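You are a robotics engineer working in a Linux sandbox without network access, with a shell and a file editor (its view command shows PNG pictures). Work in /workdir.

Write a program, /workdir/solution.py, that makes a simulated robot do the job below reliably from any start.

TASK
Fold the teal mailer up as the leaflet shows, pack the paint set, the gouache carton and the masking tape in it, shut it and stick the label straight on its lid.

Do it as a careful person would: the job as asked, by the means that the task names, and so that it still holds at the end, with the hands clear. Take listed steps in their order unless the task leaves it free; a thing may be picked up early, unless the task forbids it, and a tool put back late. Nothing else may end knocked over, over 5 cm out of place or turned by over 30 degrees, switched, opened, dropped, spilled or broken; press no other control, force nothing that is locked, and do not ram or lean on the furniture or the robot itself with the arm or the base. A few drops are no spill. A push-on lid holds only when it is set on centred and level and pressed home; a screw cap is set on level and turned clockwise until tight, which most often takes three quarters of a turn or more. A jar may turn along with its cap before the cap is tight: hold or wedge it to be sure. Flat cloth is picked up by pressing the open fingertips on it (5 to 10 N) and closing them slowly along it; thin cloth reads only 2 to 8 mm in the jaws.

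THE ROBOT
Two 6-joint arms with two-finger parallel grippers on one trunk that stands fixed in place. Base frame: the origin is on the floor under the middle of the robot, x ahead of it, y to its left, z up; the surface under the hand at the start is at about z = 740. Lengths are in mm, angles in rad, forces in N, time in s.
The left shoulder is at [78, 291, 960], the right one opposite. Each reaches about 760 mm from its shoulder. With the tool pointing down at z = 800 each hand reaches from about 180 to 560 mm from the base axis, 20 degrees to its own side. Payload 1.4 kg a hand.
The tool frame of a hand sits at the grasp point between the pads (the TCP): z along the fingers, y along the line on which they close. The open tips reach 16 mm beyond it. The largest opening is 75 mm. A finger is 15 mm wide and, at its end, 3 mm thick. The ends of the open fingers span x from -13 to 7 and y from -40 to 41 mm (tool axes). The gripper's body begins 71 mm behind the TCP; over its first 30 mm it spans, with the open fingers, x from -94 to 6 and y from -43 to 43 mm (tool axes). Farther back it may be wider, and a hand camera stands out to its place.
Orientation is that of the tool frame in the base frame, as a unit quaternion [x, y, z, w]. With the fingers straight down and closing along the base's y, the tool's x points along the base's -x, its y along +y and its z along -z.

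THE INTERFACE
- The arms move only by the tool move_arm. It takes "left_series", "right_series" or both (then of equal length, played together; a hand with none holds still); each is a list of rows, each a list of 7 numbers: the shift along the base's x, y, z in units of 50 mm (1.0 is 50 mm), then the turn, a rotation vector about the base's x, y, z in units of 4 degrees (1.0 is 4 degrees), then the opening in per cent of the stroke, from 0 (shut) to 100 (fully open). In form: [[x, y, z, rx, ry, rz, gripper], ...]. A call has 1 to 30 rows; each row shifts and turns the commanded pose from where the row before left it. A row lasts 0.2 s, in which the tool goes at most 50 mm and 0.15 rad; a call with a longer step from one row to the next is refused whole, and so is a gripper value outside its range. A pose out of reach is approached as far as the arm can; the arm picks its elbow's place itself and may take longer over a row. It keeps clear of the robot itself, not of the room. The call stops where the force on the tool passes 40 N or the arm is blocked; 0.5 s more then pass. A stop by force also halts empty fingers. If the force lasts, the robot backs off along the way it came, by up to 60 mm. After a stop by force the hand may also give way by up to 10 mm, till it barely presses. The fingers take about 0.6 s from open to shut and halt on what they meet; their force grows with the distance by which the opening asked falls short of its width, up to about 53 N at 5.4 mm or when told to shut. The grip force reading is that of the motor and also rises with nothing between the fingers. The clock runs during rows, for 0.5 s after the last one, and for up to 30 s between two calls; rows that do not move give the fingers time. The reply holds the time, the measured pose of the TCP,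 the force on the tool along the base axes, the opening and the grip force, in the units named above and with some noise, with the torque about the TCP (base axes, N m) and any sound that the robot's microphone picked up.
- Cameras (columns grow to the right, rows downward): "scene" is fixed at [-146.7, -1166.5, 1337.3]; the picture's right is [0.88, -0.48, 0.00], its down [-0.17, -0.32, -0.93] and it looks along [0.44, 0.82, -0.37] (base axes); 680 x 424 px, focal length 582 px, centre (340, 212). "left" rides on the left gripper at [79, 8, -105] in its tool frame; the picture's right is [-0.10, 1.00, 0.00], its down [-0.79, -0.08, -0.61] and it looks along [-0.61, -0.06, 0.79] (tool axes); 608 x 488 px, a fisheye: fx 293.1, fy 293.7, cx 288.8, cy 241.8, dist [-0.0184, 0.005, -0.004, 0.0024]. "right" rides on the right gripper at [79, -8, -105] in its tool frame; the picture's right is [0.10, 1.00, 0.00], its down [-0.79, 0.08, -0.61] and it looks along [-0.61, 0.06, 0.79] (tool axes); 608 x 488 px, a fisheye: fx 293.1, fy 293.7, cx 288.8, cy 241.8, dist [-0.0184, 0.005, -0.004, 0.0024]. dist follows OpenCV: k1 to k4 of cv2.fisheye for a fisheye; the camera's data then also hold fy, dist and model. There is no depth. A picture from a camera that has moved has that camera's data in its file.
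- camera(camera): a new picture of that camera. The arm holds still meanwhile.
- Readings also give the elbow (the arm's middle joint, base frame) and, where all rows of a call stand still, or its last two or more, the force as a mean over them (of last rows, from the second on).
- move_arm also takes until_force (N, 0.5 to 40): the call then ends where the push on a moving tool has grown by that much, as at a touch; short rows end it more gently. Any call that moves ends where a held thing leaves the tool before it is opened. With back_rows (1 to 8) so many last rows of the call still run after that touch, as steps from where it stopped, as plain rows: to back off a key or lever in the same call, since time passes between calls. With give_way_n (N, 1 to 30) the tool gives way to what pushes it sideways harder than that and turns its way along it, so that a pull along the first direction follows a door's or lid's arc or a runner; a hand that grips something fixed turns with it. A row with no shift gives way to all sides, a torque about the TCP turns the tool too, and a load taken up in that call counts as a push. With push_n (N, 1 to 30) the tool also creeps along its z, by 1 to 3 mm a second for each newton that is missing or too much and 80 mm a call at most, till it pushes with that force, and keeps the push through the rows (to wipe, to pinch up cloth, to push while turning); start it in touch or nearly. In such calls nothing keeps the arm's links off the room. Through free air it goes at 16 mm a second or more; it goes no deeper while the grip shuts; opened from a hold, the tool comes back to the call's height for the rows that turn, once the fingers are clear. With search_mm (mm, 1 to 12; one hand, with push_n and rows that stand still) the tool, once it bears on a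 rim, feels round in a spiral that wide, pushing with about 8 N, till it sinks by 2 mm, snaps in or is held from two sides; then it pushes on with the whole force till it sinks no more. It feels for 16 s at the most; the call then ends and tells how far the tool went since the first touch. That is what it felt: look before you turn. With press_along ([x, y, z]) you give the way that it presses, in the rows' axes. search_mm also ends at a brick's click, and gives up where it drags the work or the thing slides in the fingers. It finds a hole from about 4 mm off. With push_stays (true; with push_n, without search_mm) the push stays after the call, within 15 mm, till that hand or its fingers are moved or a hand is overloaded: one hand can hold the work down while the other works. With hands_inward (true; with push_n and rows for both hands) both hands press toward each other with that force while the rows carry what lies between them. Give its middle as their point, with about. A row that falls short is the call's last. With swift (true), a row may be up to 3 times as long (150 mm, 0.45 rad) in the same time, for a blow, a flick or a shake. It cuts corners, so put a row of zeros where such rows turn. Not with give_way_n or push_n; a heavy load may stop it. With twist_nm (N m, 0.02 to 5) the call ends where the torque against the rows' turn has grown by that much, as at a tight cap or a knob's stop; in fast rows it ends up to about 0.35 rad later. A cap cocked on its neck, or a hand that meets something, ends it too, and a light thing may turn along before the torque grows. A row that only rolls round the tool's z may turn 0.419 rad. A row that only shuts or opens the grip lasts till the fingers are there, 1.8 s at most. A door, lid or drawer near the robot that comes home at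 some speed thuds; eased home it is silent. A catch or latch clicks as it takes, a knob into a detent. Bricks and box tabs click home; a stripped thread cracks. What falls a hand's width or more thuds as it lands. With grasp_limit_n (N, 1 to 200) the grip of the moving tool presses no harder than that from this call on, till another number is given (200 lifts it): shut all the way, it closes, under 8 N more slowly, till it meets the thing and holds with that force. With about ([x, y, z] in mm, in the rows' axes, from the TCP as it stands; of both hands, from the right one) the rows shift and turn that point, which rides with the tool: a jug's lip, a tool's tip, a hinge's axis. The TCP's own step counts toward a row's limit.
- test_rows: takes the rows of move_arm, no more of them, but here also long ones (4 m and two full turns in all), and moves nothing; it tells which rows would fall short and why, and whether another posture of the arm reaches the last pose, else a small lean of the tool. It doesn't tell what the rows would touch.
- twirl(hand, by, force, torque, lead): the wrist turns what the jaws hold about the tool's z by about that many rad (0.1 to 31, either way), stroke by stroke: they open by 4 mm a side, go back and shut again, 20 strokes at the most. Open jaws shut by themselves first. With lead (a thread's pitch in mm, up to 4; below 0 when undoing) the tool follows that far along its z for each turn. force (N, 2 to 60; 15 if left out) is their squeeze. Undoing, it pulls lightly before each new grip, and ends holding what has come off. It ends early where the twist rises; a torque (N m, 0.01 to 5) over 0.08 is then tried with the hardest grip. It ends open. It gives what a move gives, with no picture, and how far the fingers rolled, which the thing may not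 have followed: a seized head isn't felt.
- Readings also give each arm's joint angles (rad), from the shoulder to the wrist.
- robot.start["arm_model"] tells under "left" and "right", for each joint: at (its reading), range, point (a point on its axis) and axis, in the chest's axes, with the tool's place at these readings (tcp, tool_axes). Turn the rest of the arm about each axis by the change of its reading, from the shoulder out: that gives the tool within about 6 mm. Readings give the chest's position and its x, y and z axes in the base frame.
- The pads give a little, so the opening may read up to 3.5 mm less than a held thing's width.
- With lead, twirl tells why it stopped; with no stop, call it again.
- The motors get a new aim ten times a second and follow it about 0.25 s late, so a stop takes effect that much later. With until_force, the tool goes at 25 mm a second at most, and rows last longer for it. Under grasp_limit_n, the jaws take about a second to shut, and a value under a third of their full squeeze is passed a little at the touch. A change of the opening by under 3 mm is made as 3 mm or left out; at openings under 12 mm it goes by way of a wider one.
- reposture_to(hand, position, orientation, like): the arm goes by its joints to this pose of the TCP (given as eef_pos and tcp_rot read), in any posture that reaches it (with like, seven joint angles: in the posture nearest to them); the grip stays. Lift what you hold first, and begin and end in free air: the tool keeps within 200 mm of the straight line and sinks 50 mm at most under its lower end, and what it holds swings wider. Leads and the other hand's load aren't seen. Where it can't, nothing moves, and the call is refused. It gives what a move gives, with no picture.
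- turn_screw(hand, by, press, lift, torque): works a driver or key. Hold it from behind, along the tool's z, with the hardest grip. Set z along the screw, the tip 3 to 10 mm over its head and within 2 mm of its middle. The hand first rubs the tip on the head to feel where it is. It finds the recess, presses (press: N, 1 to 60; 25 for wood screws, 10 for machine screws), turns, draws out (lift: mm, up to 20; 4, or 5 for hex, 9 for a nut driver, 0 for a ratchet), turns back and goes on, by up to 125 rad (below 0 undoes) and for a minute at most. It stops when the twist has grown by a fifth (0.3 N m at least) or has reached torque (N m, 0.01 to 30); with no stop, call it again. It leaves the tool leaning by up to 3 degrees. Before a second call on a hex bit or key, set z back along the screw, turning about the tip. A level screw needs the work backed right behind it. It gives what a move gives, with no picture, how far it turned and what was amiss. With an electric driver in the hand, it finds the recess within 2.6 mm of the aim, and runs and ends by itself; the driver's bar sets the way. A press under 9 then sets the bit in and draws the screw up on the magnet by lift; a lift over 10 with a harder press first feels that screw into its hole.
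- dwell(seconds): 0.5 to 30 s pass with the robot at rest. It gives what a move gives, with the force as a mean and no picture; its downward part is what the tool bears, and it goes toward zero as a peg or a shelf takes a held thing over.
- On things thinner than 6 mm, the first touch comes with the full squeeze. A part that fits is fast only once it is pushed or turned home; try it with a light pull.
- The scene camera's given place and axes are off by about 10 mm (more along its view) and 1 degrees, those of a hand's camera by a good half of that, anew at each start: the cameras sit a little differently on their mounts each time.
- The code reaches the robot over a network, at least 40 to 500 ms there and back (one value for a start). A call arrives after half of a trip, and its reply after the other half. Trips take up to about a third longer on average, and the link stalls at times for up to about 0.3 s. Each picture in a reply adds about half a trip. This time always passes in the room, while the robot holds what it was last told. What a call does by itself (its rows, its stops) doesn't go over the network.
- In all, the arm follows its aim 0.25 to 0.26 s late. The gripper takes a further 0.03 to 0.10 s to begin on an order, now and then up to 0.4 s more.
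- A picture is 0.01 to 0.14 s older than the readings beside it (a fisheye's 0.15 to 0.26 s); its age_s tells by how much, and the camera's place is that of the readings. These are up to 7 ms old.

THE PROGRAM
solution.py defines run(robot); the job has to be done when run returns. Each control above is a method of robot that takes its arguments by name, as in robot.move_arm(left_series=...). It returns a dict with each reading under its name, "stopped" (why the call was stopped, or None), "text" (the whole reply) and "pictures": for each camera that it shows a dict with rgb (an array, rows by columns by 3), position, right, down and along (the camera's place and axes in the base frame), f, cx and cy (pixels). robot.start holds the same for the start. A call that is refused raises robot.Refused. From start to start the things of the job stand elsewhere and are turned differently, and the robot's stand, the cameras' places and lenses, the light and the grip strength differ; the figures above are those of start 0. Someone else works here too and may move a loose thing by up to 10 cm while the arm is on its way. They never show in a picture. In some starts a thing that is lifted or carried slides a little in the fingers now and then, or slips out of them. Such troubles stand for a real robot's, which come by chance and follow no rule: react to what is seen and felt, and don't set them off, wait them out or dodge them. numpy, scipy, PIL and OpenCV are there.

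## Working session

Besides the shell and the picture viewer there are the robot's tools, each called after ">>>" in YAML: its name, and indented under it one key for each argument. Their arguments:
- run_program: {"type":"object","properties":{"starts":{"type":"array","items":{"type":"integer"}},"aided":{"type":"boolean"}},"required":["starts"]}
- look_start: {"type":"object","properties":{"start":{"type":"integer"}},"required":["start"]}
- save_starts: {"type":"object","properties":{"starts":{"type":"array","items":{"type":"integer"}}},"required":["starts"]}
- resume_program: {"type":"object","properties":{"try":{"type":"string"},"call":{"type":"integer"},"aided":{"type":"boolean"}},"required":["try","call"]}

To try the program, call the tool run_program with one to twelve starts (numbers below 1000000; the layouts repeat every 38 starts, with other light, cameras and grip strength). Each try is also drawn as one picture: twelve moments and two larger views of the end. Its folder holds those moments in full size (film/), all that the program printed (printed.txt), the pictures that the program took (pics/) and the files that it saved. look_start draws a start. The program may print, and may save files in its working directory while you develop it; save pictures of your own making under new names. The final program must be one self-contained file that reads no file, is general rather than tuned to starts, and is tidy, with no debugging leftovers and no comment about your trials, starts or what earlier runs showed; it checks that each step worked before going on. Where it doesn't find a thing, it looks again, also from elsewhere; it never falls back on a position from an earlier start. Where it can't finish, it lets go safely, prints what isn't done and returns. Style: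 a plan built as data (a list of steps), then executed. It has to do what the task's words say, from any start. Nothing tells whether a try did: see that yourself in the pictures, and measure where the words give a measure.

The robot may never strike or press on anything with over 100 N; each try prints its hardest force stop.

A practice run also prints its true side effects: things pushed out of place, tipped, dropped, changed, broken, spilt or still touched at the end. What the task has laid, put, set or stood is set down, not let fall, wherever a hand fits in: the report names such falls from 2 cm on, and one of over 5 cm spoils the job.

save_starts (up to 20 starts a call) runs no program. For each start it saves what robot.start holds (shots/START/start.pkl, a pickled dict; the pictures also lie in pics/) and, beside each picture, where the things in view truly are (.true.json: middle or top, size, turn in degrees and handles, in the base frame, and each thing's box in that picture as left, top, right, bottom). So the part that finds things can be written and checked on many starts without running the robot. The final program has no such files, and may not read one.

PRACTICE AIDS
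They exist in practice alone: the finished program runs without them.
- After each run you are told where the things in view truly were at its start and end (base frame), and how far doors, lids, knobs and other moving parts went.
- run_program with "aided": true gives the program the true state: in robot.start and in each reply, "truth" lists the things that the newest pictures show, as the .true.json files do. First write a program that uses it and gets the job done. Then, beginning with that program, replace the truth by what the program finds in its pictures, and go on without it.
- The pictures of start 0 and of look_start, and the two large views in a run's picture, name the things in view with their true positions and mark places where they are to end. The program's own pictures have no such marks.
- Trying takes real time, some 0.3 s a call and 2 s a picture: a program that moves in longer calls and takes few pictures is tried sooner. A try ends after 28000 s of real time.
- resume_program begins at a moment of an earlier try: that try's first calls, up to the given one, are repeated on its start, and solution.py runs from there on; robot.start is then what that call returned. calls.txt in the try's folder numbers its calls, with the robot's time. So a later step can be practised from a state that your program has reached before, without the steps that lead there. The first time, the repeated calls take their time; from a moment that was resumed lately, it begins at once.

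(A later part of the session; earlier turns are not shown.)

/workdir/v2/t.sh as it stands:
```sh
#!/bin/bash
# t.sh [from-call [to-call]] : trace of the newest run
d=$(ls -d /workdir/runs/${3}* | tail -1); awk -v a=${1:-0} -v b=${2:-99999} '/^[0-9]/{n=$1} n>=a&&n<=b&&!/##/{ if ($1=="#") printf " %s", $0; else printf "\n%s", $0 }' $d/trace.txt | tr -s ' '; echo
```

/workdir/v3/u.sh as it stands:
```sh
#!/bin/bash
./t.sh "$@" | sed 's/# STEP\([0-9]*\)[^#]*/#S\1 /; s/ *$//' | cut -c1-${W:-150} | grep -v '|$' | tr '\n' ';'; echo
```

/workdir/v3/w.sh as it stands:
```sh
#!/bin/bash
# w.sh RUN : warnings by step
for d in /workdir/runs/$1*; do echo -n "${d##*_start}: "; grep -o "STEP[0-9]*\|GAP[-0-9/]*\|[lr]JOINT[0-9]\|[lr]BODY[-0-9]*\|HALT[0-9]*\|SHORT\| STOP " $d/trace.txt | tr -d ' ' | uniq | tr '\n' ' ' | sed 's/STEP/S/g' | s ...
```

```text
truly, at the end (base frame, mm): label middle [396.0, -5.0, 796.0], turned -84.0 degrees; teal mailer right wall top middle [403.0, -96.0, 797.0], turned to 82.1 degrees (shut 90.0, open 0.0); teal mailer left wall top middle [385.0, 84.0, 797.0], turned to 82.9 degrees (shut 90.0, open 0.0); teal mailer right outer wall middle [404.0, -99.0, 769.0], turned to 89.5 degrees (shut 90.0, open 0.0); teal mailer left outer wall middle [385.0, 87.0, 769.0], turned to 89.5 degrees (shut 90.0, open 0.0); teal mailer right inner wall middle [403.0, -92.0, 770.0], turned to 97.1 degrees (shut 90.0, open 0.0); teal mailer right lid wing middle [403.0, -88.0, 774.0], turned to 88.9 degrees (shut 90.0, open 0.0); teal mailer left inner wall middle [385.0, 80.0, 770.0], turned to 96.3 degrees (shut 90.0, open 0.0); teal mailer left lid wing middle [386.0, 76.0, 774.0], turned to 88.9 degrees (shut 90.0, open 0.0); sienna watercolour pan middle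 [443.0, -558.0, 752.0], turned -91.0 degrees; teal mailer front wall middle [338.0, -12.0, 769.0], turned to 89.3 degrees (shut 90.0, open 0.0); teal mailer tuck flap middle [341.0, -12.0, 768.0], turned to 88.3 degrees (shut 90.0, open 0.0); teal mailer lid middle [395.0, -6.0, 794.0], turned to 91.2 degrees (shut 90.0, open 0.0); rose watercolour pan middle [443.0, -604.0, 752.0], turned -90.0 degrees; lime watercolour pan middle [507.0, -557.0, 752.0], turned -84.0 degrees; label feeder middle [628.0, -312.0, 777.0], turned -95.0 degrees
truly, parts that move: teal mailer left front ear turns from 90 (shut) to 0 (open) degrees: -0 at the start, -76.4 to 172 on the way, 89.5 at the end; teal mailer left inner wall turns from 90 (shut) to 0 (open) degrees: 0 at the start, 0 to 109 on the way, 96.3 at the end; teal mailer left wall top turns from 90 (shut) to 0 (open) degrees: 0 at the start, 0 to 99.2 on the way, 82.9 at the end; teal mailer left outer wall turns from 90 (shut) to 0 (open) degrees: -0 at the start, -0.7 to 90.5 on the way, 89.5 at the end; teal mailer front wall turns from 90 (shut) to 0 (open) degrees: 0 at the start, 0 to 160.5 on the way, 89.3 at the end; teal mailer left back ear turns from 90 (shut) to 0 (open) degrees: 0 at the start, -9.3 to 165.5 on the way, 89.5 at the end; teal mailer right inner wall turns from 90 (shut) to 0 (open) degrees: 0 at the start, 0 to 99.2 on the way, 97.1 at the end; teal mailer right wall top turns from 90 (shut) to 0 (open) degrees: 0 at the start, 0 to 98.6 on the way, 82.1 at the end
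0@0 1@41 2@54 3@66x3 raise the front wall: the pad slid off the edge
4@105x2 5@160 6@197 7@210 8@229 9@248 10@290x0 11@290 12@327x0 13@327 14@339 15@362 16@385 17@413 18@431 19@446 20@461 21@503 22@540x0 END 551 t1291 FEl=90 Il=96 Tl=83 Ol=90 fr=89 BEl=90 Ir=97 Tr=82 FEr=90 Or=90 ba=91 BEr=90 Wr=89 li=91 Wl=89 fl=88 @=(394,-6,741,-84,0) paint=-32,-11,-1,z13,t0 gouac=3,41,0,z14,t0 maski=41,-10,16,z12,t0 label=-1,2,0,z56,t2

start 41: the program ran to its end; ended at 1333 s after 579 calls; force stops 0; side effects: none; picture: runs/150_start41/film.png
truly, at the start (base frame, mm): teal mailer middle [418.0, -197.0, 741.0], turned -114.0 degrees; paint set middle [330.0, 216.0, 750.0], turned -89.0 degrees; teal mailer inside top [422.0, -199.0, 743.0], turned -114.0 degrees; gouache carton middle [460.0, 110.0, 751.0], turned 21.0 degrees; masking tape middle [255.0, -8.0, 749.0], turned 12.0 degrees; label middle [401.0, -458.0, 815.0], turned -108.0 degrees; teal mailer right front ear middle [297.0, -270.0, 741.0], turned to -0.0 degrees (shut 90.0, open 0.0); teal mailer left front ear middle [388.0, -59.0, 741.0], turned to -0.0 degrees (shut 90.0, open 0.0); teal mailer right outer wall middle [370.0, -308.0, 741.0], turned to -0.0 degrees (shut 90.0, open 0.0); teal mailer front wall middle [341.0, -164.0, 741.0], turned to 0.0 degrees (shut 90.0, open 0.0); teal mailer right wall top middle [358.0, -337.0, 741.0], turned to 0.0 degrees (shut 90.0, open 0.0); teal mailer right inner wall middle [345.0, -364.0, 741.0], turned to 0.0 degrees (shut 90.0, open 0.0); teal mailer right back ear middle [448.0, -336.0, 741.0], turned to 0.0 degrees (shut 90.0, open 0.0); teal mailer left wall top middle [479.0, -58.0, 741.0], turned to 0.0 degrees (shut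 90.0, open 0.0); teal mailer left inner wall middle [491.0, -30.0, 741.0], turned to 0.0 degrees (shut 90.0, open 0.0); teal mailer left outer wall middle [467.0, -86.0, 741.0], turned to -0.0 degrees (shut 90.0, open 0.0)
truly, at the end (base frame, mm): label middle [408.0, -3.0, 796.0], turned -84.0 degrees; label feeder middle [449.0, -473.0, 777.0], turned -108.0 degrees; teal mailer left wall top middle [394.0, 88.0, 797.0], turned to 81.3 degrees (shut 90.0, open 0.0); teal mailer right wall top middle [414.0, -92.0, 797.0], turned to 81.8 degrees (shut 90.0, open 0.0); teal mailer left outer wall middle [394.0, 91.0, 769.0], turned to 89.6 degrees (shut 90.0, open 0.0); teal mailer left inner wall middle [394.0, 84.0, 771.0], turned to 97.9 degrees (shut 90.0, open 0.0); teal mailer left lid wing middle [395.0, 80.0, 774.0], turned to 88.9 degrees (shut 90.0, open 0.0); teal mailer right outer wall middle [414.0, -95.0, 769.0], turned to 89.5 degrees (shut 90.0, open 0.0); teal mailer right inner wall middle [413.0, -88.0, 770.0], turned to 97.4 degrees (shut 90.0, open 0.0); teal mailer front wall middle [347.0, -8.0, 769.0], turned to 89.3 degrees (shut 90.0, open 0.0); teal mailer tuck flap middle [350.0, -8.0, 768.0], turned to 88.4 degrees (shut 90.0, open 0.0); teal mailer lid middle [404.0, -2.0, 794.0], turned to 91.2 degrees (shut 90.0, open 0.0)
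truly, parts that move: teal mailer right front ear turns from 90 (shut) to 0 (open) degrees: -0 at the start, -76.2 to 172 on the way, 89.5 at the end; teal mailer left front ear turns from 90 (shut) to 0 (open) degrees: -0 at the start, -76.2 to 172 on the way, 89.5 at the end; teal mailer right outer wall turns from 90 (shut) to 0 (open) degrees: -0 at the start, -0.2 to 90.5 on the way, 89.5 at the end; teal mailer front wall turns from 90 (shut) to 0 (open) degrees: 0 at the start, 0 to 160.5 on the way, 89.3 at the end; teal mailer right wall top turns from 90 (shut) to 0 (open) degrees: 0 at the start, 0 to 98.9 on the way, 81.8 at the end; teal mailer right inner wall turns from 90 (shut) to 0 (open) degrees: 0 at the start, 0 to 109.2 on the way, 97.4 at the end; teal mailer right back ear turns from 90 (shut) to 0 (open) degrees: 0 at the start, -4.4 to 162 on the way, 89.5 at the end; teal mailer left wall top turns from 90 (shut) to 0 (open) degrees: 0 at the start, 0 to 99.2 on the way, 81.3 at the end
0@0 1@41 set the goods out of the way: the jaws shut to 0 mm on the masking tape
2@54x4 3@104x2 raise the front wall: the pad slid off the edge
4@141x2 5@197 6@233 7@246 8@265 9@284 10@329x0 11@329 12@366x0 13@366 14@378 15@401 16@424 17@451 18@469 19@484 20@499 21@535 22@568x0 END 579 t1332 FEr=90 FEl=90 Or=90 fr=89 Tr=82 Ir=97 BEr=90 Tl=81 Il=98 Ol=90 ba=91 Wr=89 BEl=90 Wl=89 li=91 fl=88 @=(404,-2,741,-84,0) paint=-34,-11,0,z13,t0 gouac=-3,40,1,z14,t0 maski=36,-11,23,z12,t0 label=1,4,0,z56,t2

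start 2: the program ran to its end; ended at 1437 s after 543 calls; force stops 0; side effects: none; picture: runs/150_start2/film.png
truly, at the start (base frame, mm): teal mailer middle [349.0, 40.0, 741.0], turned -108.0 degrees; paint set middle [457.0, 430.0, 750.0], turned -48.0 degrees; teal mailer inside top [353.0, 39.0, 743.0], turned -108.0 degrees; gouache carton middle [337.0, 362.0, 751.0], turned -165.0 degrees; masking tape middle [513.0, 333.0, 749.0], turned 30.0 degrees; label middle [456.0, -281.0, 815.0], turned -65.0 degrees; sienna watercolour pan middle [343.0, -558.0, 752.0], turned -91.0 degrees; lime watercolour pan middle [407.0, -557.0, 752.0], turned -84.0 degrees; rose watercolour pan middle [343.0, -603.0, 752.0], turned -90.0 degrees; label feeder middle [502.0, -260.0, 777.0], turned -65.0 degrees; grey watercolour pan middle [407.0, -605.0, 752.0], turned -93.0 degrees; small pan tray middle [375.0, -627.0, 745.0], turned -90.0 degrees; teal watercolour pan middle [343.0, -651.0, 752.0], turned -85.0 degrees; teal mailer right inner wall middle [293.0, -133.0, 741.0], turned to 0.0 degrees (shut 90.0, open 0.0); ochre watercolour pan middle [407.0, -651.0, 752.0], turned -97.0 degrees; teal mailer right wall top middle [302.0, -104.0, 741.0], turned to 0.0 degrees (shut 90.0, open 0.0)
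truly, at the end (base frame, mm): label middle [386.0, -11.0, 796.0], turned -83.0 degrees; label feeder middle [502.0, -260.0, 777.0], turned -65.0 degrees; teal mailer left wall top middle [368.0, 78.0, 797.0], turned to 83.9 degrees (shut 90.0, open 0.0); teal mailer right wall top middle [397.0, -100.0, 797.0], turned to 83.1 degrees (shut 90.0, open 0.0); sienna watercolour pan middle [343.0, -558.0, 752.0], turned -91.0 degrees; teal mailer left outer wall middle [367.0, 81.0, 769.0], turned to 89.5 degrees (shut 90.0, open 0.0); teal mailer right outer wall middle [397.0, -103.0, 769.0], turned to 89.5 degrees (shut 90.0, open 0.0); teal mailer left inner wall middle [368.0, 74.0, 770.0], turned to 95.3 degrees (shut 90.0, open 0.0); teal mailer left lid wing middle [369.0, 70.0, 774.0], turned to 88.9 degrees (shut 90.0, open 0.0); teal mailer right inner wall middle [396.0, -96.0, 770.0], turned to 96.1 degrees (shut 90.0, open 0.0); teal mailer right lid wing middle [396.0, -92.0, 774.0], turned to 88.9 degrees (shut 90.0, open 0.0); lime watercolour pan middle [407.0, -557.0, 752.0], turned -84.0 degrees; rose watercolour pan middle [343.0, -603.0, 752.0], turned -90.0 degrees; grey watercolour pan middle [407.0, -605.0, 752.0], turned -93.0 degrees; teal mailer front wall middle [326.0, -20.0, 769.0], turned to 89.3 degrees (shut 90.0, open 0.0); teal mailer tuck flap middle [329.0, -20.0, 768.0], turned to 88.3 degrees (shut 90.0, open 0.0)
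truly, parts that move: teal mailer right inner wall turns from 90 (shut) to 0 (open) degrees: 0 at the start, 0 to 98.7 on the way, 96.1 at the end; teal mailer right wall top turns from 90 (shut) to 0 (open) degrees: 0 at the start, 0 to 99 on the way, 83.1 at the end; teal mailer right outer wall turns from 90 (shut) to 0 (open) degrees: -0 at the start, -0 to 90.5 on the way, 89.5 at the end; teal mailer right back ear turns from 90 (shut) to 0 (open) degrees: 0 at the start, -5.8 to 159.2 on the way, 89.5 at the end; teal mailer right front ear turns from 90 (shut) to 0 (open) degrees: -0 at the start, -77.9 to 172 on the way, 89.5 at the end; teal mailer left front ear turns from 90 (shut) to 0 (open) degrees: -0 at the start, -77.9 to 172 on the way, 89.5 at the end; teal mailer front wall turns from 90 (shut) to 0 (open) degrees: 0 at the start, 0 to 160.8 on the way, 89.3 at the end; teal mailer left outer wall turns from 90 (shut) to 0 (open) degrees: -0 at the start, -0 to 90.5 on the way, 89.5 at the end
0@0 1@41 2@54x2 3@78 raise the front wall: the pad slid off the edge
4@99x2 5@155 6@191 7@204 8@223 9@242 10@287x0 11@287 12@319x0 13@319 14@331 15@355 16@378 17@405 18@423 19@438 20@453 21@496 22@532x0 END 543 t1437 Ir=96 Tr=83 Or=90 BEr=90 FEr=90 FEl=90 fr=89 Ol=90 Tl=84 Il=95 BEl=90 ba=91 li=91 Wl=89 Wr=89 fl=88 @=(382,-11,741,-81,0) paint=-36,-9,-1,z13,t0 gouac=-3,41,0,z14,t0 maski=33,-8,37,z12,t0 label=1,4,-2,z56,t2

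start 9: the program ran to its end; ended at 544 s after 225 calls; force stops 0; side effects: none; picture: runs/150_start9/film.png
truly, at the start (base frame, mm): teal mailer middle [319.0, 6.0, 741.0], turned -124.0 degrees; paint set middle [285.0, 323.0, 750.0], turned -120.0 degrees; teal mailer inside top [322.0, 4.0, 743.0], turned -124.0 degrees; gouache carton middle [407.0, 407.0, 751.0], turned -86.0 degrees; masking tape middle [498.0, 362.0, 749.0], turned -79.0 degrees; label middle [312.0, -317.0, 815.0], turned -113.0 degrees; teal mailer front wall middle [250.0, 53.0, 741.0], turned to 0.0 degrees (shut 90.0, open 0.0); teal mailer right front ear middle [186.0, -42.0, 741.0], turned to -0.0 degrees (shut 90.0, open 0.0); teal mailer right outer wall middle [250.0, -94.0, 741.0], turned to -0.0 degrees (shut 90.0, open 0.0); teal mailer right wall top middle [233.0, -119.0, 741.0], turned to 0.0 degrees (shut 90.0, open 0.0); teal mailer back wall middle [388.0, -41.0, 741.0], turned to -0.0 degrees (shut 90.0, open 0.0); teal mailer left front ear middle [315.0, 148.0, 741.0], turned to -0.0 degrees (shut 90.0, open 0.0); teal mailer left outer wall middle [387.0, 106.0, 741.0], turned to -0.0 degrees (shut 90.0, open 0.0); teal mailer right back ear middle [322.0, -135.0, 741.0], turned to 0.0 degrees (shut 90.0, open 0.0); teal mailer right inner wall middle [216.0, -144.0, 741.0], turned to 0.0 degrees (shut 90.0, open 0.0); teal mailer left wall top middle [405.0, 131.0, 741.0], turned to 0.0 degrees (shut 90.0, open 0.0)
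truly, at the end (base frame, mm): teal mailer middle [388.0, 15.0, 741.0], turned -1.0 degrees; paint set middle [313.0, 386.0, 750.0], turned 168.0 degrees; teal mailer inside top [388.0, 19.0, 743.0], turned -1.0 degrees; gouache carton middle [407.0, 407.0, 751.0], turned -86.0 degrees; masking tape middle [458.0, 447.0, 749.0], turned -60.0 degrees; label middle [312.0, -317.0, 815.0], turned -113.0 degrees; teal mailer tuck flap middle [391.0, 173.0, 895.0], turned to -1.5 degrees (shut 90.0, open 0.0); teal mailer lid middle [390.0, 121.0, 836.0], turned to -25.9 degrees (shut 90.0, open 0.0); teal mailer left lid wing middle [288.0, 124.0, 837.0], turned to 0.9 degrees (shut 90.0, open 0.0); teal mailer right lid wing middle [492.0, 121.0, 837.0], turned to 0.0 degrees (shut 90.0, open 0.0); teal mailer front wall middle [387.0, -61.0, 760.0], turned to 43.9 degrees (shut 90.0, open 0.0); teal mailer back wall middle [389.0, 78.0, 768.0], turned to 75.0 degrees (shut 90.0, open 0.0); teal mailer left front ear middle [272.0, -59.0, 760.0], turned to 0.1 degrees (shut 90.0, open 0.0); teal mailer left back ear middle [275.0, 80.0, 767.0], turned to -1.2 degrees (shut 90.0, open 0.0); label feeder middle [358.0, -336.0, 777.0], turned -113.0 degrees; teal mailer right front ear middle [502.0, -63.0, 760.0], turned to -0.0 degrees (shut 90.0, open 0.0)
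truly, parts that move: teal mailer front wall turns from 90 (shut) to 0 (open) degrees: 0 at the start, 0 to 107.6 on the way, 43.9 at the end; teal mailer right front ear turns from 90 (shut) to 0 (open) degrees: -0 at the start, -0 to 0.4 on the way, -0 at the end; teal mailer right outer wall turns from 90 (shut) to 0 (open) degrees: -0 at the start, -0 to 1.8 on the way, 0.1 at the end; teal mailer right wall top turns from 90 (shut) to 0 (open) degrees: 0 at the start, 0 to 0.1 on the way, 0.1 at the end; teal mailer back wall turns from 90 (shut) to 0 (open) degrees: -0 at the start, -0 to 137.7 on the way, 75 at the end; teal mailer left front ear turns from 90 (shut) to 0 (open) degrees: -0 at the start, -0 to 0.1 on the way, 0.1 at the end; teal mailer left outer wall turns from 90 (shut) to 0 (open) degrees: -0 at the start, -0 to 0.8 on the way, 0.1 at the end; teal mailer right back ear turns from 90 (shut) to 0 (open) degrees: 0 at the start, -6.3 to 0 on the way, -1.2 at the end
0@0 1@41 2@54x2 3@78x2 4@108 5@143 turn the mailer to face the robot: the left jaws shut to 0.0 mm
turn the mailer to face the robot: the left jaws shut to 0.0 mm
turn the mailer to face the robot: the left jaws shut to 0.0 mm
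6@180x3 FAILED turn the mailer to face the robot
END 225 t544 fr=44 ba=75 BEr=-1 BEl=-1 li=-26 Wl=1 fl=-2 @=(388,15,741,-1,0) paint=-81,370,-11,z10,t0 gouac=12,392,-85,z11,t0 maski=62,433,-59,z9,t0 label=-70,-333,68,z75,t0

start 15: the program ran to its end; ended at 1385 s after 538 calls; force stops 1, the hardest at 40 N; side effects: none; picture: runs/150_start15/film.png
truly, at the start (base frame, mm): teal mailer middle [427.0, -109.0, 741.0], turned -76.0 degrees; paint set middle [312.0, 165.0, 750.0], turned -163.0 degrees; teal mailer inside top [431.0, -108.0, 743.0], turned -76.0 degrees; gouache carton middle [480.0, 156.0, 751.0], turned -40.0 degrees; masking tape middle [583.0, 140.0, 749.0], turned -175.0 degrees; label middle [428.0, -431.0, 815.0], turned -77.0 degrees; teal mailer right front ear middle [375.0, -240.0, 741.0], turned to -0.0 degrees (shut 90.0, open 0.0); teal mailer front wall middle [346.0, -129.0, 741.0], turned to 0.0 degrees (shut 90.0, open 0.0); teal mailer right outer wall middle [457.0, -227.0, 741.0], turned to -0.0 degrees (shut 90.0, open 0.0); teal mailer right wall top middle [464.0, -257.0, 741.0], turned to 0.0 degrees (shut 90.0, open 0.0); teal mailer right inner wall middle [471.0, -286.0, 741.0], turned to 0.0 degrees (shut 90.0, open 0.0); teal mailer left front ear middle [320.0, -18.0, 741.0], turned to -0.0 degrees (shut 90.0, open 0.0); teal mailer right back ear middle [535.0, -201.0, 741.0], turned to 0.0 degrees (shut 90.0, open 0.0); teal mailer back wall middle [509.0, -89.0, 741.0], turned to -0.0 degrees (shut 90.0, open 0.0); teal mailer left outer wall middle [398.0, 8.0, 741.0], turned to -0.0 degrees (shut 90.0, open 0.0); teal mailer left wall top middle [391.0, 38.0, 741.0], turned to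 0.0 degrees (shut 90.0, open 0.0)
truly, at the end (base frame, mm): label middle [393.0, -3.0, 796.0], turned -88.0 degrees; label feeder middle [477.0, -420.0, 777.0], turned -77.0 degrees; teal mailer right wall top middle [395.0, -93.0, 797.0], turned to 82.5 degrees (shut 90.0, open 0.0); teal mailer left wall top middle [384.0, 87.0, 797.0], turned to 82.3 degrees (shut 90.0, open 0.0); teal mailer right outer wall middle [396.0, -96.0, 769.0], turned to 89.5 degrees (shut 90.0, open 0.0); teal mailer left outer wall middle [384.0, 91.0, 769.0], turned to 89.5 degrees (shut 90.0, open 0.0); teal mailer right inner wall middle [395.0, -89.0, 770.0], turned to 96.7 degrees (shut 90.0, open 0.0); teal mailer right lid wing middle [395.0, -85.0, 774.0], turned to 88.9 degrees (shut 90.0, open 0.0); teal mailer left inner wall middle [384.0, 84.0, 770.0], turned to 96.9 degrees (shut 90.0, open 0.0); teal mailer left lid wing middle [384.0, 80.0, 774.0], turned to 88.9 degrees (shut 90.0, open 0.0); teal mailer front wall middle [333.0, -6.0, 769.0], turned to 89.3 degrees (shut 90.0, open 0.0); teal mailer tuck flap middle [336.0, -6.0, 768.0], turned to 88.6 degrees (shut 90.0, open 0.0); teal mailer lid middle [390.0, -3.0, 794.0], turned to 91.1 degrees (shut 90.0, open 0.0)
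truly, parts that move: teal mailer right front ear turns from 90 (shut) to 0 (open) degrees: -0 at the start, -78.7 to 172 on the way, 89.5 at the end; teal mailer front wall turns from 90 (shut) to 0 (open) degrees: 0 at the start, 0 to 161.1 on the way, 89.3 at the end; teal mailer right outer wall turns from 90 (shut) to 0 (open) degrees: -0 at the start, -0.9 to 90.5 on the way, 89.5 at the end; teal mailer right wall top turns from 90 (shut) to 0 (open) degrees: 0 at the start, 0 to 98.7 on the way, 82.5 at the end; teal mailer right inner wall turns from 90 (shut) to 0 (open) degrees: 0 at the start, 0 to 106.2 on the way, 96.7 at the end; teal mailer left front ear turns from 90 (shut) to 0 (open) degrees: -0 at the start, -78.7 to 172 on the way, 89.5 at the end; teal mailer right back ear turns from 90 (shut) to 0 (open) degrees: 0 at the start, -8.6 to 162.4 on the way, 89.5 at the end; teal mailer back wall turns from 90 (shut) to 0 (open) degrees: -0 at the start, -0 to 138.9 on the way, 91.1 at the end
0@0 1@41 2@54x3 3@90 4@109 raise the back wall: stopped in row 4 (right hand): the force on the tool passed its limit at 40 N (the readings are from after the stop); the commanded pose is now the measured one
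5@143x2 6@194 7@207 8@226 9@245 10@290x0 11@290 12@322x0 13@322 14@334 15@357 16@380 17@407 18@425 19@440 20@455 21@494 22@527x0 END 538 t1384 FEr=90 fr=89 Or=90 Tr=82 Ir=97 FEl=90 BEr=90 ba=91 Ol=90 Tl=82 Il=97 BEl=90 Wl=89 li=91 fl=89 Wr=89 @=(390,-3,741,-86,0) paint=-34,-11,-1,z13,t0 gouac=-3,39,0,z14,t0 maski=36,-12,-48,z12,t0 label=0,3,-2,z56,t2

start 16: the program ran to its end; ended at 1245 s after 539 calls; force stops 0; side effects: none; picture: runs/150_start16/film.png
truly, at the start (base frame, mm): teal mailer middle [471.0, -18.0, 741.0], turned -116.0 degrees; paint set middle [502.0, 371.0, 750.0], turned 42.0 degrees; teal mailer inside top [474.0, -20.0, 743.0], turned -116.0 degrees; gouache carton middle [622.0, 232.0, 751.0], turned -58.0 degrees; masking tape middle [371.0, 413.0, 749.0], turned -160.0 degrees; label middle [517.0, -345.0, 815.0], turned -63.0 degrees; teal mailer right front ear middle [346.0, -85.0, 741.0], turned to -0.0 degrees (shut 90.0, open 0.0); teal mailer right outer wall middle [417.0, -127.0, 741.0], turned to -0.0 degrees (shut 90.0, open 0.0); teal mailer right wall top middle [403.0, -155.0, 741.0], turned to 0.0 degrees (shut 90.0, open 0.0); teal mailer front wall middle [396.0, 19.0, 741.0], turned to 0.0 degrees (shut 90.0, open 0.0); teal mailer right inner wall middle [390.0, -182.0, 741.0], turned to 0.0 degrees (shut 90.0, open 0.0); teal mailer right back ear middle [494.0, -158.0, 741.0], turned to 0.0 degrees (shut 90.0, open 0.0); teal mailer back wall middle [546.0, -56.0, 741.0], turned to -0.0 degrees (shut 90.0, open 0.0); teal mailer left front ear middle [447.0, 121.0, 741.0], turned to -0.0 degrees (shut 90.0, open 0.0); teal mailer left outer wall middle [524.0, 90.0, 741.0], turned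 to -0.0 degrees (shut 90.0, open 0.0); teal mailer right lid wing middle [576.0, -184.0, 741.0], turned to 0.0 degrees (shut 90.0, open 0.0)
truly, at the end (base frame, mm): label middle [395.0, 0.0, 796.0], turned -86.0 degrees; teal mailer left wall top middle [389.0, 88.0, 797.0], turned to 81.1 degrees (shut 90.0, open 0.0); teal mailer right wall top middle [400.0, -92.0, 797.0], turned to 81.0 degrees (shut 90.0, open 0.0); teal mailer left outer wall middle [389.0, 91.0, 769.0], turned to 89.6 degrees (shut 90.0, open 0.0); teal mailer right outer wall middle [400.0, -96.0, 769.0], turned to 89.6 degrees (shut 90.0, open 0.0); teal mailer left inner wall middle [389.0, 84.0, 771.0], turned to 98.0 degrees (shut 90.0, open 0.0); teal mailer left lid wing middle [389.0, 80.0, 774.0], turned to 88.9 degrees (shut 90.0, open 0.0); teal mailer right inner wall middle [399.0, -89.0, 771.0], turned to 98.2 degrees (shut 90.0, open 0.0); label feeder middle [562.0, -322.0, 777.0], turned -63.0 degrees; teal mailer front wall middle [337.0, -6.0, 769.0], turned to 89.3 degrees (shut 90.0, open 0.0); teal mailer tuck flap middle [340.0, -6.0, 768.0], turned to 88.3 degrees (shut 90.0, open 0.0); teal mailer lid middle [395.0, -2.0, 794.0], turned to 91.2 degrees (shut 90.0, open 0.0); sienna watercolour pan middle [443.0, -608.0, 752.0], turned -91.0 degrees; lime watercolour pan middle [507.0, -607.0, 752.0], turned -84.0 degrees; rose watercolour pan middle [443.0, -653.0, 752.0], turned -90.0 degrees
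truly, parts that move: teal mailer right front ear turns from 90 (shut) to 0 (open) degrees: -0 at the start, -77.1 to 172 on the way, 89.5 at the end; teal mailer right outer wall turns from 90 (shut) to 0 (open) degrees: -0 at the start, -1.4 to 90.5 on the way, 89.6 at the end; teal mailer right wall top turns from 90 (shut) to 0 (open) degrees: 0 at the start, -0.8 to 99.2 on the way, 81 at the end; teal mailer front wall turns from 90 (shut) to 0 (open) degrees: 0 at the start, 0 to 160.7 on the way, 89.3 at the end; teal mailer right inner wall turns from 90 (shut) to 0 (open) degrees: 0 at the start, -0.7 to 109.9 on the way, 98.2 at the end; teal mailer right back ear turns from 90 (shut) to 0 (open) degrees: 0 at the start, -3.5 to 155.7 on the way, 89.5 at the end; teal mailer back wall turns from 90 (shut) to 0 (open) degrees: -0 at the start, -0 to 136.3 on the way, 91.1 at the end; teal mailer left front ear turns from 90 (shut) to 0 (open) degrees: -0 at the start, -77.1 to 172 on the way, 89.5 at the end
0@0 1@41 2@54 3@66x3 4@103 5@137 6@172 7@185 8@204 9@223 10@271x0 11@271 12@303x0 13@303 14@315 15@338 16@361 17@388 pack the paint set: the jaws shut to 0 mm on the paint set
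18@406x2 19@437 20@452 21@493 22@528x0 END 539 t1245 FEr=90 Or=90 Tr=81 fr=89 Ir=98 BEr=90 ba=91 FEl=90 Ol=90 Wr=89 Tl=81 Il=98 BEl=90 li=91 Wl=89 fl=88 @=(394,-2,741,-87,0) paint=-35,-11,0,z13,t0 gouac=-4,40,1,z14,t0 maski=35,-11,19,z12,t0 label=-2,1,1,z56,t2

start 21: the program ran to its end; ended at 1326 s after 508 calls; force stops 0; side effects: none; picture: runs/150_start21/film.png
truly, at the start (base frame, mm): teal mailer middle [347.0, -179.0, 741.0], turned -91.0 degrees; paint set middle [273.0, 151.0, 750.0], turned 30.0 degrees; teal mailer inside top [351.0, -179.0, 743.0], turned -91.0 degrees; gouache carton middle [430.0, 109.0, 751.0], turned -2.0 degrees; masking tape middle [376.0, 215.0, 749.0], turned 99.0 degrees; label middle [374.0, -454.0, 815.0], turned -112.0 degrees; teal mailer front wall middle [263.0, -177.0, 741.0], turned to 0.0 degrees (shut 90.0, open 0.0); teal mailer right outer wall middle [344.0, -300.0, 741.0], turned to -0.0 degrees (shut 90.0, open 0.0); teal mailer left inner wall middle [350.0, 3.0, 741.0], turned to 0.0 degrees (shut 90.0, open 0.0); teal mailer right front ear middle [262.0, -292.0, 741.0], turned to -0.0 degrees (shut 90.0, open 0.0); teal mailer back wall middle [431.0, -181.0, 741.0], turned to -0.0 degrees (shut 90.0, open 0.0); teal mailer right wall top middle [344.0, -331.0, 741.0], turned to 0.0 degrees (shut 90.0, open 0.0); teal mailer left wall top middle [350.0, -27.0, 741.0], turned to 0.0 degrees (shut 90.0, open 0.0); teal mailer right back ear middle [427.0, -295.0, 741.0], turned to 0.0 degrees (shut 90.0, open 0.0); teal mailer right inner wall middle [343.0, -361.0, 741.0], turned to 0.0 degrees (shut 90.0, open 0.0); teal mailer left outer wall middle [349.0, -58.0, 741.0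], turned to -0.0 degrees (shut 90.0, open 0.0)
truly, at the end (base frame, mm): teal mailer middle [411.0, 3.0, 741.0], turned -80.0 degrees; paint set middle [390.0, 35.0, 764.0], turned -78.0 degrees; teal mailer inside top [415.0, 4.0, 743.0], turned -80.0 degrees; gouache carton middle [438.0, 32.0, 754.0], turned -68.0 degrees; masking tape middle [316.0, 339.0, 749.0], turned 107.0 degrees; label middle [374.0, -454.0, 815.0], turned -112.0 degrees; teal mailer right wall top middle [426.0, -86.0, 797.0], turned to 81.6 degrees (shut 90.0, open 0.0); teal mailer right lid wing middle [498.0, -66.0, 854.0], turned to 86.8 degrees (shut 90.0, open 0.0); teal mailer right outer wall middle [427.0, -89.0, 769.0], turned to 89.5 degrees (shut 90.0, open 0.0); teal mailer right inner wall middle [426.0, -82.0, 770.0], turned to 97.6 degrees (shut 90.0, open 0.0); teal mailer tuck flap middle [512.0, 21.0, 899.0], turned to 89.3 degrees (shut 90.0, open 0.0); teal mailer front wall middle [355.0, -7.0, 769.0], turned to 89.5 degrees (shut 90.0, open 0.0); teal mailer lid middle [499.0, 18.0, 841.0], turned to -35.7 degrees (shut 90.0, open 0.0); teal mailer back wall middle [467.0, 13.0, 769.0], turned to 89.3 degrees (shut 90.0, open 0.0); teal mailer left lid wing middle [470.0, 97.0, 854.0], turned to 88.0 degrees (shut 90.0, open 0.0); teal mailer left wall top middle [395.0, 92.0, 797.0], turned to 81.1 degrees (shut 90.0, open 0.0)
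truly, parts that move: teal mailer front wall turns from 90 (shut) to 0 (open) degrees: 0 at the start, 0 to 160.6 on the way, 89.5 at the end; teal mailer right outer wall turns from 90 (shut) to 0 (open) degrees: -0 at the start, -0.5 to 90.5 on the way, 89.5 at the end; teal mailer left inner wall turns from 90 (shut) to 0 (open) degrees: 0 at the start, 0 to 106.1 on the way, 98.1 at the end; teal mailer right front ear turns from 90 (shut) to 0 (open) degrees: -0 at the start, -77 to 172 on the way, 89.5 at the end; teal mailer back wall turns from 90 (shut) to 0 (open) degrees: -0 at the start, -0.1 to 138.9 on the way, 89.3 at the end; teal mailer right wall top turns from 90 (shut) to 0 (open) degrees: 0 at the start, 0 to 99 on the way, 81.6 at the end; teal mailer left wall top turns from 90 (shut) to 0 (open) degrees: 0 at the start, 0 to 99.3 on the way, 81.1 at the end; teal mailer right back ear turns from 90 (shut) to 0 (open) degrees: 0 at the start, -8.8 to 159.3 on the way, 89.5 at the end
0@0 1@41 2@54x3 3@90x2 4@121 5@155 6@192 7@205 8@224 9@243 10@291x0 11@291 12@336x0 13@336 14@348 15@371 16@394 17@422 pack the paint set: the paint set does not stay in place
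pack the paint set: the paint set does not stay in place
18@440x3 FAILED pack the paint set
END 508 t1325 fr=90 Or=90 Il=98 FEr=90 ba=89 Tr=82 Tl=81 BEr=90 Ir=98 Ol=90 FEl=90 BEl=90 Wl=88 li=-36 Wr=87 fl=89 @=(411,3,741,-80,0) paint=-35,-15,2,z24,t27 gouac=-24,32,12,z14,t0 maski=-347,-35,7,z9,t0 label=444,-116,-32,z75,t0

start 27: the program ran to its end; ended at 1315 s after 537 calls; force stops 0; side effects: none; picture: runs/150_start27/film.png
truly, at the start (base frame, mm): teal mailer middle [461.0, -183.0, 741.0], turned -88.0 degrees; paint set middle [344.0, 0.0, 750.0], turned -112.0 degrees; teal mailer inside top [465.0, -183.0, 743.0], turned -88.0 degrees; gouache carton middle [520.0, 129.0, 751.0], turned 12.0 degrees; masking tape middle [354.0, 247.0, 749.0], turned -93.0 degrees; label middle [328.0, -534.0, 815.0], turned -81.0 degrees; teal mailer left front ear middle [373.0, -72.0, 741.0], turned to -0.0 degrees (shut 90.0, open 0.0); teal mailer right front ear middle [383.0, -301.0, 741.0], turned to -0.0 degrees (shut 90.0, open 0.0); teal mailer front wall middle [377.0, -187.0, 741.0], turned to 0.0 degrees (shut 90.0, open 0.0); teal mailer left inner wall middle [453.0, -1.0, 741.0], turned to 0.0 degrees (shut 90.0, open 0.0); teal mailer left wall top middle [454.0, -31.0, 741.0], turned to 0.0 degrees (shut 90.0, open 0.0); teal mailer left outer wall middle [456.0, -62.0, 741.0], turned to -0.0 degrees (shut 90.0, open 0.0); teal mailer right outer wall middle [466.0, -304.0, 741.0], turned to -0.0 degrees (shut 90.0, open 0.0); teal mailer right wall top middle [467.0, -335.0, 741.0], turned to 0.0 degrees (shut 90.0, open 0.0); teal mailer right inner wall middle [469.0, -365.0, 741.0], turned to 0.0 degrees (shut 90.0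, open 0.0); teal mailer right back ear middle [548.0, -294.0, 741.0], turned to 0.0 degrees (shut 90.0, open 0.0)
truly, at the end (base frame, mm): label middle [393.0, -4.0, 796.0], turned -82.0 degrees; label feeder middle [377.0, -526.0, 777.0], turned -81.0 degrees; teal mailer right wall top middle [403.0, -93.0, 797.0], turned to 81.9 degrees (shut 90.0, open 0.0); teal mailer left wall top middle [381.0, 86.0, 797.0], turned to 82.5 degrees (shut 90.0, open 0.0); teal mailer left outer wall middle [381.0, 89.0, 769.0], turned to 89.5 degrees (shut 90.0, open 0.0); teal mailer right outer wall middle [404.0, -96.0, 769.0], turned to 89.5 degrees (shut 90.0, open 0.0); teal mailer right inner wall middle [403.0, -89.0, 770.0], turned to 97.3 degrees (shut 90.0, open 0.0); teal mailer left inner wall middle [382.0, 82.0, 770.0], turned to 96.7 degrees (shut 90.0, open 0.0); teal mailer right lid wing middle [402.0, -85.0, 774.0], turned to 88.9 degrees (shut 90.0, open 0.0); teal mailer left lid wing middle [382.0, 78.0, 774.0], turned to 88.9 degrees (shut 90.0, open 0.0); teal mailer front wall middle [336.0, -10.0, 769.0], turned to 89.3 degrees (shut 90.0, open 0.0); teal mailer tuck flap middle [339.0, -10.0, 768.0], turned to 88.4 degrees (shut 90.0, open 0.0); teal mailer lid middle [393.0, -3.0, 794.0], turned to 91.1 degrees (shut 90.0, open 0.0); teal mailer back wall middle [448.0, 3.0, 769.0], turned to 91.1 degrees (shut 90.0, open 0.0)
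truly, parts that move: teal mailer left front ear turns from 90 (shut) to 0 (open) degrees: -0 at the start, -77.1 to 172 on the way, 89.5 at the end; teal mailer right front ear turns from 90 (shut) to 0 (open) degrees: -0 at the start, -77.1 to 172 on the way, 89.5 at the end; teal mailer front wall turns from 90 (shut) to 0 (open) degrees: 0 at the start, 0 to 160.7 on the way, 89.3 at the end; teal mailer left inner wall turns from 90 (shut) to 0 (open) degrees: 0 at the start, 0 to 98.8 on the way, 96.7 at the end; teal mailer left wall top turns from 90 (shut) to 0 (open) degrees: 0 at the start, 0 to 99.1 on the way, 82.5 at the end; teal mailer left outer wall turns from 90 (shut) to 0 (open) degrees: -0 at the start, -0.3 to 90.5 on the way, 89.5 at the end; teal mailer right outer wall turns from 90 (shut) to 0 (open) degrees: -0 at the start, -0 to 90.7 on the way, 89.5 at the end; teal mailer right wall top turns from 90 (shut) to 0 (open) degrees: 0 at the start, 0 to 97.7 on the way, 81.9 at the end
0@0 1@41 2@54x3 3@90x2 4@123 5@156 6@193 7@206 8@225 9@244 10@286x0 11@286 12@318x0 13@318 14@330 15@353 16@376 17@404 18@422 19@437 20@452 21@491 22@526x0 END 537 t1315 FEl=90 FEr=90 fr=89 Il=97 Tl=82 Ol=90 Or=90 Tr=82 Ir=97 BEr=90 BEl=90 ba=91 Wl=89 li=91 Wr=89 fl=88 @=(392,-3,741,-83,0) paint=-27,-10,0,z13,t0 gouac=3,41,0,z14,t0 maski=41,-9,70,z12,t0 label=1,1,1,z56,t2

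start 34: the program ran to its end; ended at 1371 s after 516 calls; force stops 0; side effects: none; picture: runs/150_start34/film.png
truly, at the start (base frame, mm): teal mailer middle [480.0, -43.0, 741.0], turned -129.0 degrees; paint set middle [406.0, 257.0, 750.0], turned 125.0 degrees; teal mailer inside top [483.0, -46.0, 743.0], turned -129.0 degrees; gouache carton middle [531.0, 382.0, 751.0], turned 42.0 degrees; masking tape middle [556.0, 259.0, 749.0], turned 98.0 degrees; label middle [534.0, -320.0, 815.0], turned -115.0 degrees; teal mailer right front ear middle [344.0, -80.0, 742.0], turned to 0.0 degrees (shut 90.0, open 0.0); teal mailer right wall top middle [385.0, -161.0, 741.0], turned to 0.0 degrees (shut 90.0, open 0.0); teal mailer right outer wall middle [404.0, -137.0, 741.0], turned to -0.0 degrees (shut 90.0, open 0.0); teal mailer right inner wall middle [366.0, -185.0, 741.0], turned to 0.0 degrees (shut 90.0, open 0.0); teal mailer front wall middle [415.0, 9.0, 742.0], turned to 0.0 degrees (shut 90.0, open 0.0); teal mailer right back ear middle [472.0, -184.0, 741.0], turned to 0.0 degrees (shut 90.0, open 0.0); teal mailer back wall middle [546.0, -96.0, 741.0], turned to -0.0 degrees (shut 90.0, open 0.0); teal mailer left front ear middle [488.0, 98.0, 742.0], turned to -0.0 degrees (shut 90.0, open 0.0); teal mailer right lid wing middle [546.0, -228.0, 741.0], turned to 0.0 degrees (shut 90.0, open 0.0); teal mailer left outer wall middle [556.0, 51.0, 742.0], turned to -0.0 degrees (shut 90.0, open 0.0)
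truly, at the end (base frame, mm): label middle [382.0, -3.0, 796.0], turned -86.0 degrees; teal mailer right wall top middle [382.0, -92.0, 797.0], turned to 82.8 degrees (shut 90.0, open 0.0); teal mailer left wall top middle [368.0, 88.0, 797.0], turned to 82.5 degrees (shut 90.0, open 0.0); teal mailer right outer wall middle [382.0, -95.0, 769.0], turned to 89.5 degrees (shut 90.0, open 0.0); teal mailer right inner wall middle [382.0, -88.0, 770.0], turned to 96.4 degrees (shut 90.0, open 0.0); teal mailer left outer wall middle [367.0, 91.0, 769.0], turned to 89.5 degrees (shut 90.0, open 0.0); teal mailer right lid wing middle [381.0, -84.0, 774.0], turned to 88.9 degrees (shut 90.0, open 0.0); teal mailer left inner wall middle [368.0, 84.0, 770.0], turned to 96.7 degrees (shut 90.0, open 0.0); teal mailer left lid wing middle [368.0, 80.0, 774.0], turned to 88.9 degrees (shut 90.0, open 0.0); label feeder middle [579.0, -341.0, 777.0], turned -115.0 degrees; teal mailer front wall middle [318.0, -6.0, 769.0], turned to 89.3 degrees (shut 90.0, open 0.0); teal mailer tuck flap middle [321.0, -6.0, 768.0], turned to 88.3 degrees (shut 90.0, open 0.0); teal mailer lid middle [375.0, -2.0, 794.0], turned to 91.2 degrees (shut 90.0, open 0.0); sienna watercolour pan middle [393.0, -658.0, 752.0], turned -91.0 degrees; lime watercolour pan middle [457.0, -657.0, 752.0], turned -84.0 degrees
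truly, parts that move: teal mailer right front ear turns from 90 (shut) to 0 (open) degrees: 0 at the start, -77.7 to 172 on the way, 89.5 at the end; teal mailer right wall top turns from 90 (shut) to 0 (open) degrees: 0 at the start, -0.2 to 98.8 on the way, 82.8 at the end; teal mailer right outer wall turns from 90 (shut) to 0 (open) degrees: -0 at the start, -1.4 to 90.6 on the way, 89.5 at the end; teal mailer right inner wall turns from 90 (shut) to 0 (open) degrees: 0 at the start, 0 to 107.9 on the way, 96.4 at the end; teal mailer front wall turns from 90 (shut) to 0 (open) degrees: 0 at the start, 0 to 160.8 on the way, 89.3 at the end; teal mailer right back ear turns from 90 (shut) to 0 (open) degrees: 0 at the start, -11.1 to 161.4 on the way, 89.5 at the end; teal mailer back wall turns from 90 (shut) to 0 (open) degrees: -0 at the start, -0 to 140.1 on the way, 91.2 at the end; teal mailer left front ear turns from 90 (shut) to 0 (open) degrees: -0 at the start, -77.7 to 172 on the way, 89.5 at the end
0@0 1@41 2@54 3@66x2 4@97 5@131 6@167 7@180 8@199 9@218 10@260x0 11@260 12@292x0 13@292 14@304 15@327 16@350 17@378 18@396 19@411 20@426 21@469 22@505x0 END 516 t1371 FEr=90 Tr=83 Or=90 Ir=96 fr=89 BEr=90 ba=91 FEl=90 Wr=89 Ol=90 Tl=82 Il=97 li=91 BEl=90 Wl=89 fl=88 @=(375,-2,741,-85,0) paint=-37,-11,-1,z13,t0 gouac=-6,40,0,z14,t0 maski=34,-10,-81,z12,t0 label=2,7,-1,z56,t2

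start 35: the program ran to its end; ended at 1293 s after 553 calls; force stops 0; side effects: none; picture: runs/150_start35/film.png
truly, at the start (base frame, mm): teal mailer middle [506.0, -158.0, 741.0], turned 86.0 degrees; paint set middle [475.0, 160.0, 750.0], turned -113.0 degrees; teal mailer inside top [502.0, -158.0, 743.0], turned 86.0 degrees; gouache carton middle [582.0, 224.0, 751.0], turned 133.0 degrees; masking tape middle [443.0, 63.0, 749.0], turned -132.0 degrees; label middle [551.0, -470.0, 815.0], turned -56.0 degrees; teal mailer left back ear middle [416.0, -268.0, 741.0], turned to 0.0 degrees (shut 90.0, open 0.0); teal mailer left lid wing middle [332.0, -250.0, 741.0], turned to 0.0 degrees (shut 90.0, open 0.0); teal mailer left outer wall middle [498.0, -279.0, 741.0], turned to -0.0 degrees (shut 90.0, open 0.0); teal mailer back wall middle [422.0, -153.0, 741.0], turned to -0.0 degrees (shut 90.0, open 0.0); teal mailer lid middle [339.0, -148.0, 741.0], turned to -0.0 degrees (shut 90.0, open 0.0); teal mailer left wall top middle [496.0, -310.0, 741.0], turned to 0.0 degrees (shut 90.0, open 0.0); teal mailer left inner wall middle [494.0, -340.0, 741.0], turned to 0.0 degrees (shut 90.0, open 0.0); teal mailer tuck flap middle [261.0, -143.0, 741.0], turned to -0.0 degrees (shut 90.0, open 0.0); teal mailer left front ear middle [581.0, -278.0, 741.0], turned to -0.0 degrees (shut 90.0, open 0.0); teal mailer right lid wing middle [345.0, -46.0, 741.0], turned to 0.0 degrees (shut 90.0, open 0.0)
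truly, at the end (base frame, mm): label middle [395.0, -5.0, 797.0], turned -81.0 degrees; teal mailer left wall top middle [382.0, 84.0, 797.0], turned to 81.7 degrees (shut 90.0, open 0.0); teal mailer right wall top middle [407.0, -95.0, 797.0], turned to 82.5 degrees (shut 90.0, open 0.0); teal mailer left outer wall middle [382.0, 87.0, 769.0], turned to 89.5 degrees (shut 90.0, open 0.0); teal mailer right outer wall middle [407.0, -98.0, 769.0], turned to 89.5 degrees (shut 90.0, open 0.0); teal mailer left inner wall middle [383.0, 80.0, 770.0], turned to 97.5 degrees (shut 90.0, open 0.0); teal mailer left lid wing middle [383.0, 76.0, 774.0], turned to 88.9 degrees (shut 90.0, open 0.0); teal mailer right inner wall middle [406.0, -91.0, 770.0], turned to 96.7 degrees (shut 90.0, open 0.0); teal mailer right lid wing middle [406.0, -87.0, 774.0], turned to 88.9 degrees (shut 90.0, open 0.0); teal mailer front wall middle [338.0, -13.0, 769.0], turned to 89.3 degrees (shut 90.0, open 0.0); teal mailer tuck flap middle [341.0, -13.0, 768.0], turned to 88.4 degrees (shut 90.0, open 0.0); teal mailer lid middle [395.0, -6.0, 794.0], turned to 91.1 degrees (shut 90.0, open 0.0); label feeder middle [592.0, -442.0, 777.0], turned -56.0 degrees
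truly, parts that move: teal mailer left back ear turns from 90 (shut) to 0 (open) degrees: 0 at the start, -8.4 to 158 on the way, 89.5 at the end; teal mailer left lid wing turns from 90 (shut) to 0 (open) degrees: 0 at the start, -0.5 to 157.9 on the way, 88.9 at the end; teal mailer left outer wall turns from 90 (shut) to 0 (open) degrees: -0 at the start, -1.4 to 90.5 on the way, 89.5 at the end; teal mailer back wall turns from 90 (shut) to 0 (open) degrees: -0 at the start, -0.1 to 138.8 on the way, 91.2 at the end; teal mailer lid turns from 90 (shut) to 0 (open) degrees: -0 at the start, -62.1 to 91.3 on the way, 91.1 at the end; teal mailer left wall top turns from 90 (shut) to 0 (open) degrees: 0 at the start, -0.7 to 99.3 on the way, 81.7 at the end; teal mailer left inner wall turns from 90 (shut) to 0 (open) degrees: 0 at the start, -0.6 to 105 on the way, 97.5 at the end; teal mailer tuck flap turns from 90 (shut) to 0 (open) degrees: -0 at the start, -1.5 to 147.3 on the way, 88.4 at the end
0@0 1@41 2@54x2 3@78x3 4@121 5@155 6@192 7@205 8@224 9@243 10@289x0 11@289 12@329x0 13@329 14@341 15@364 16@387 17@415 18@433 19@448 20@463 21@505 22@542x0 END 553 t1293 BEl=90 Wl=89 Ol=90 ba=91 li=91 Tl=82 Il=98 fl=88 FEl=90 Wr=89 BEr=90 Tr=82 Ir=97 Or=90 FEr=90 fr=89 @=(395,-6,741,-82,0) paint=-33,-13,0,z13,t0 gouac=-4,40,0,z14,t0 maski=40,-11,29,z12,t0 label=-1,0,1,z57,t2
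```

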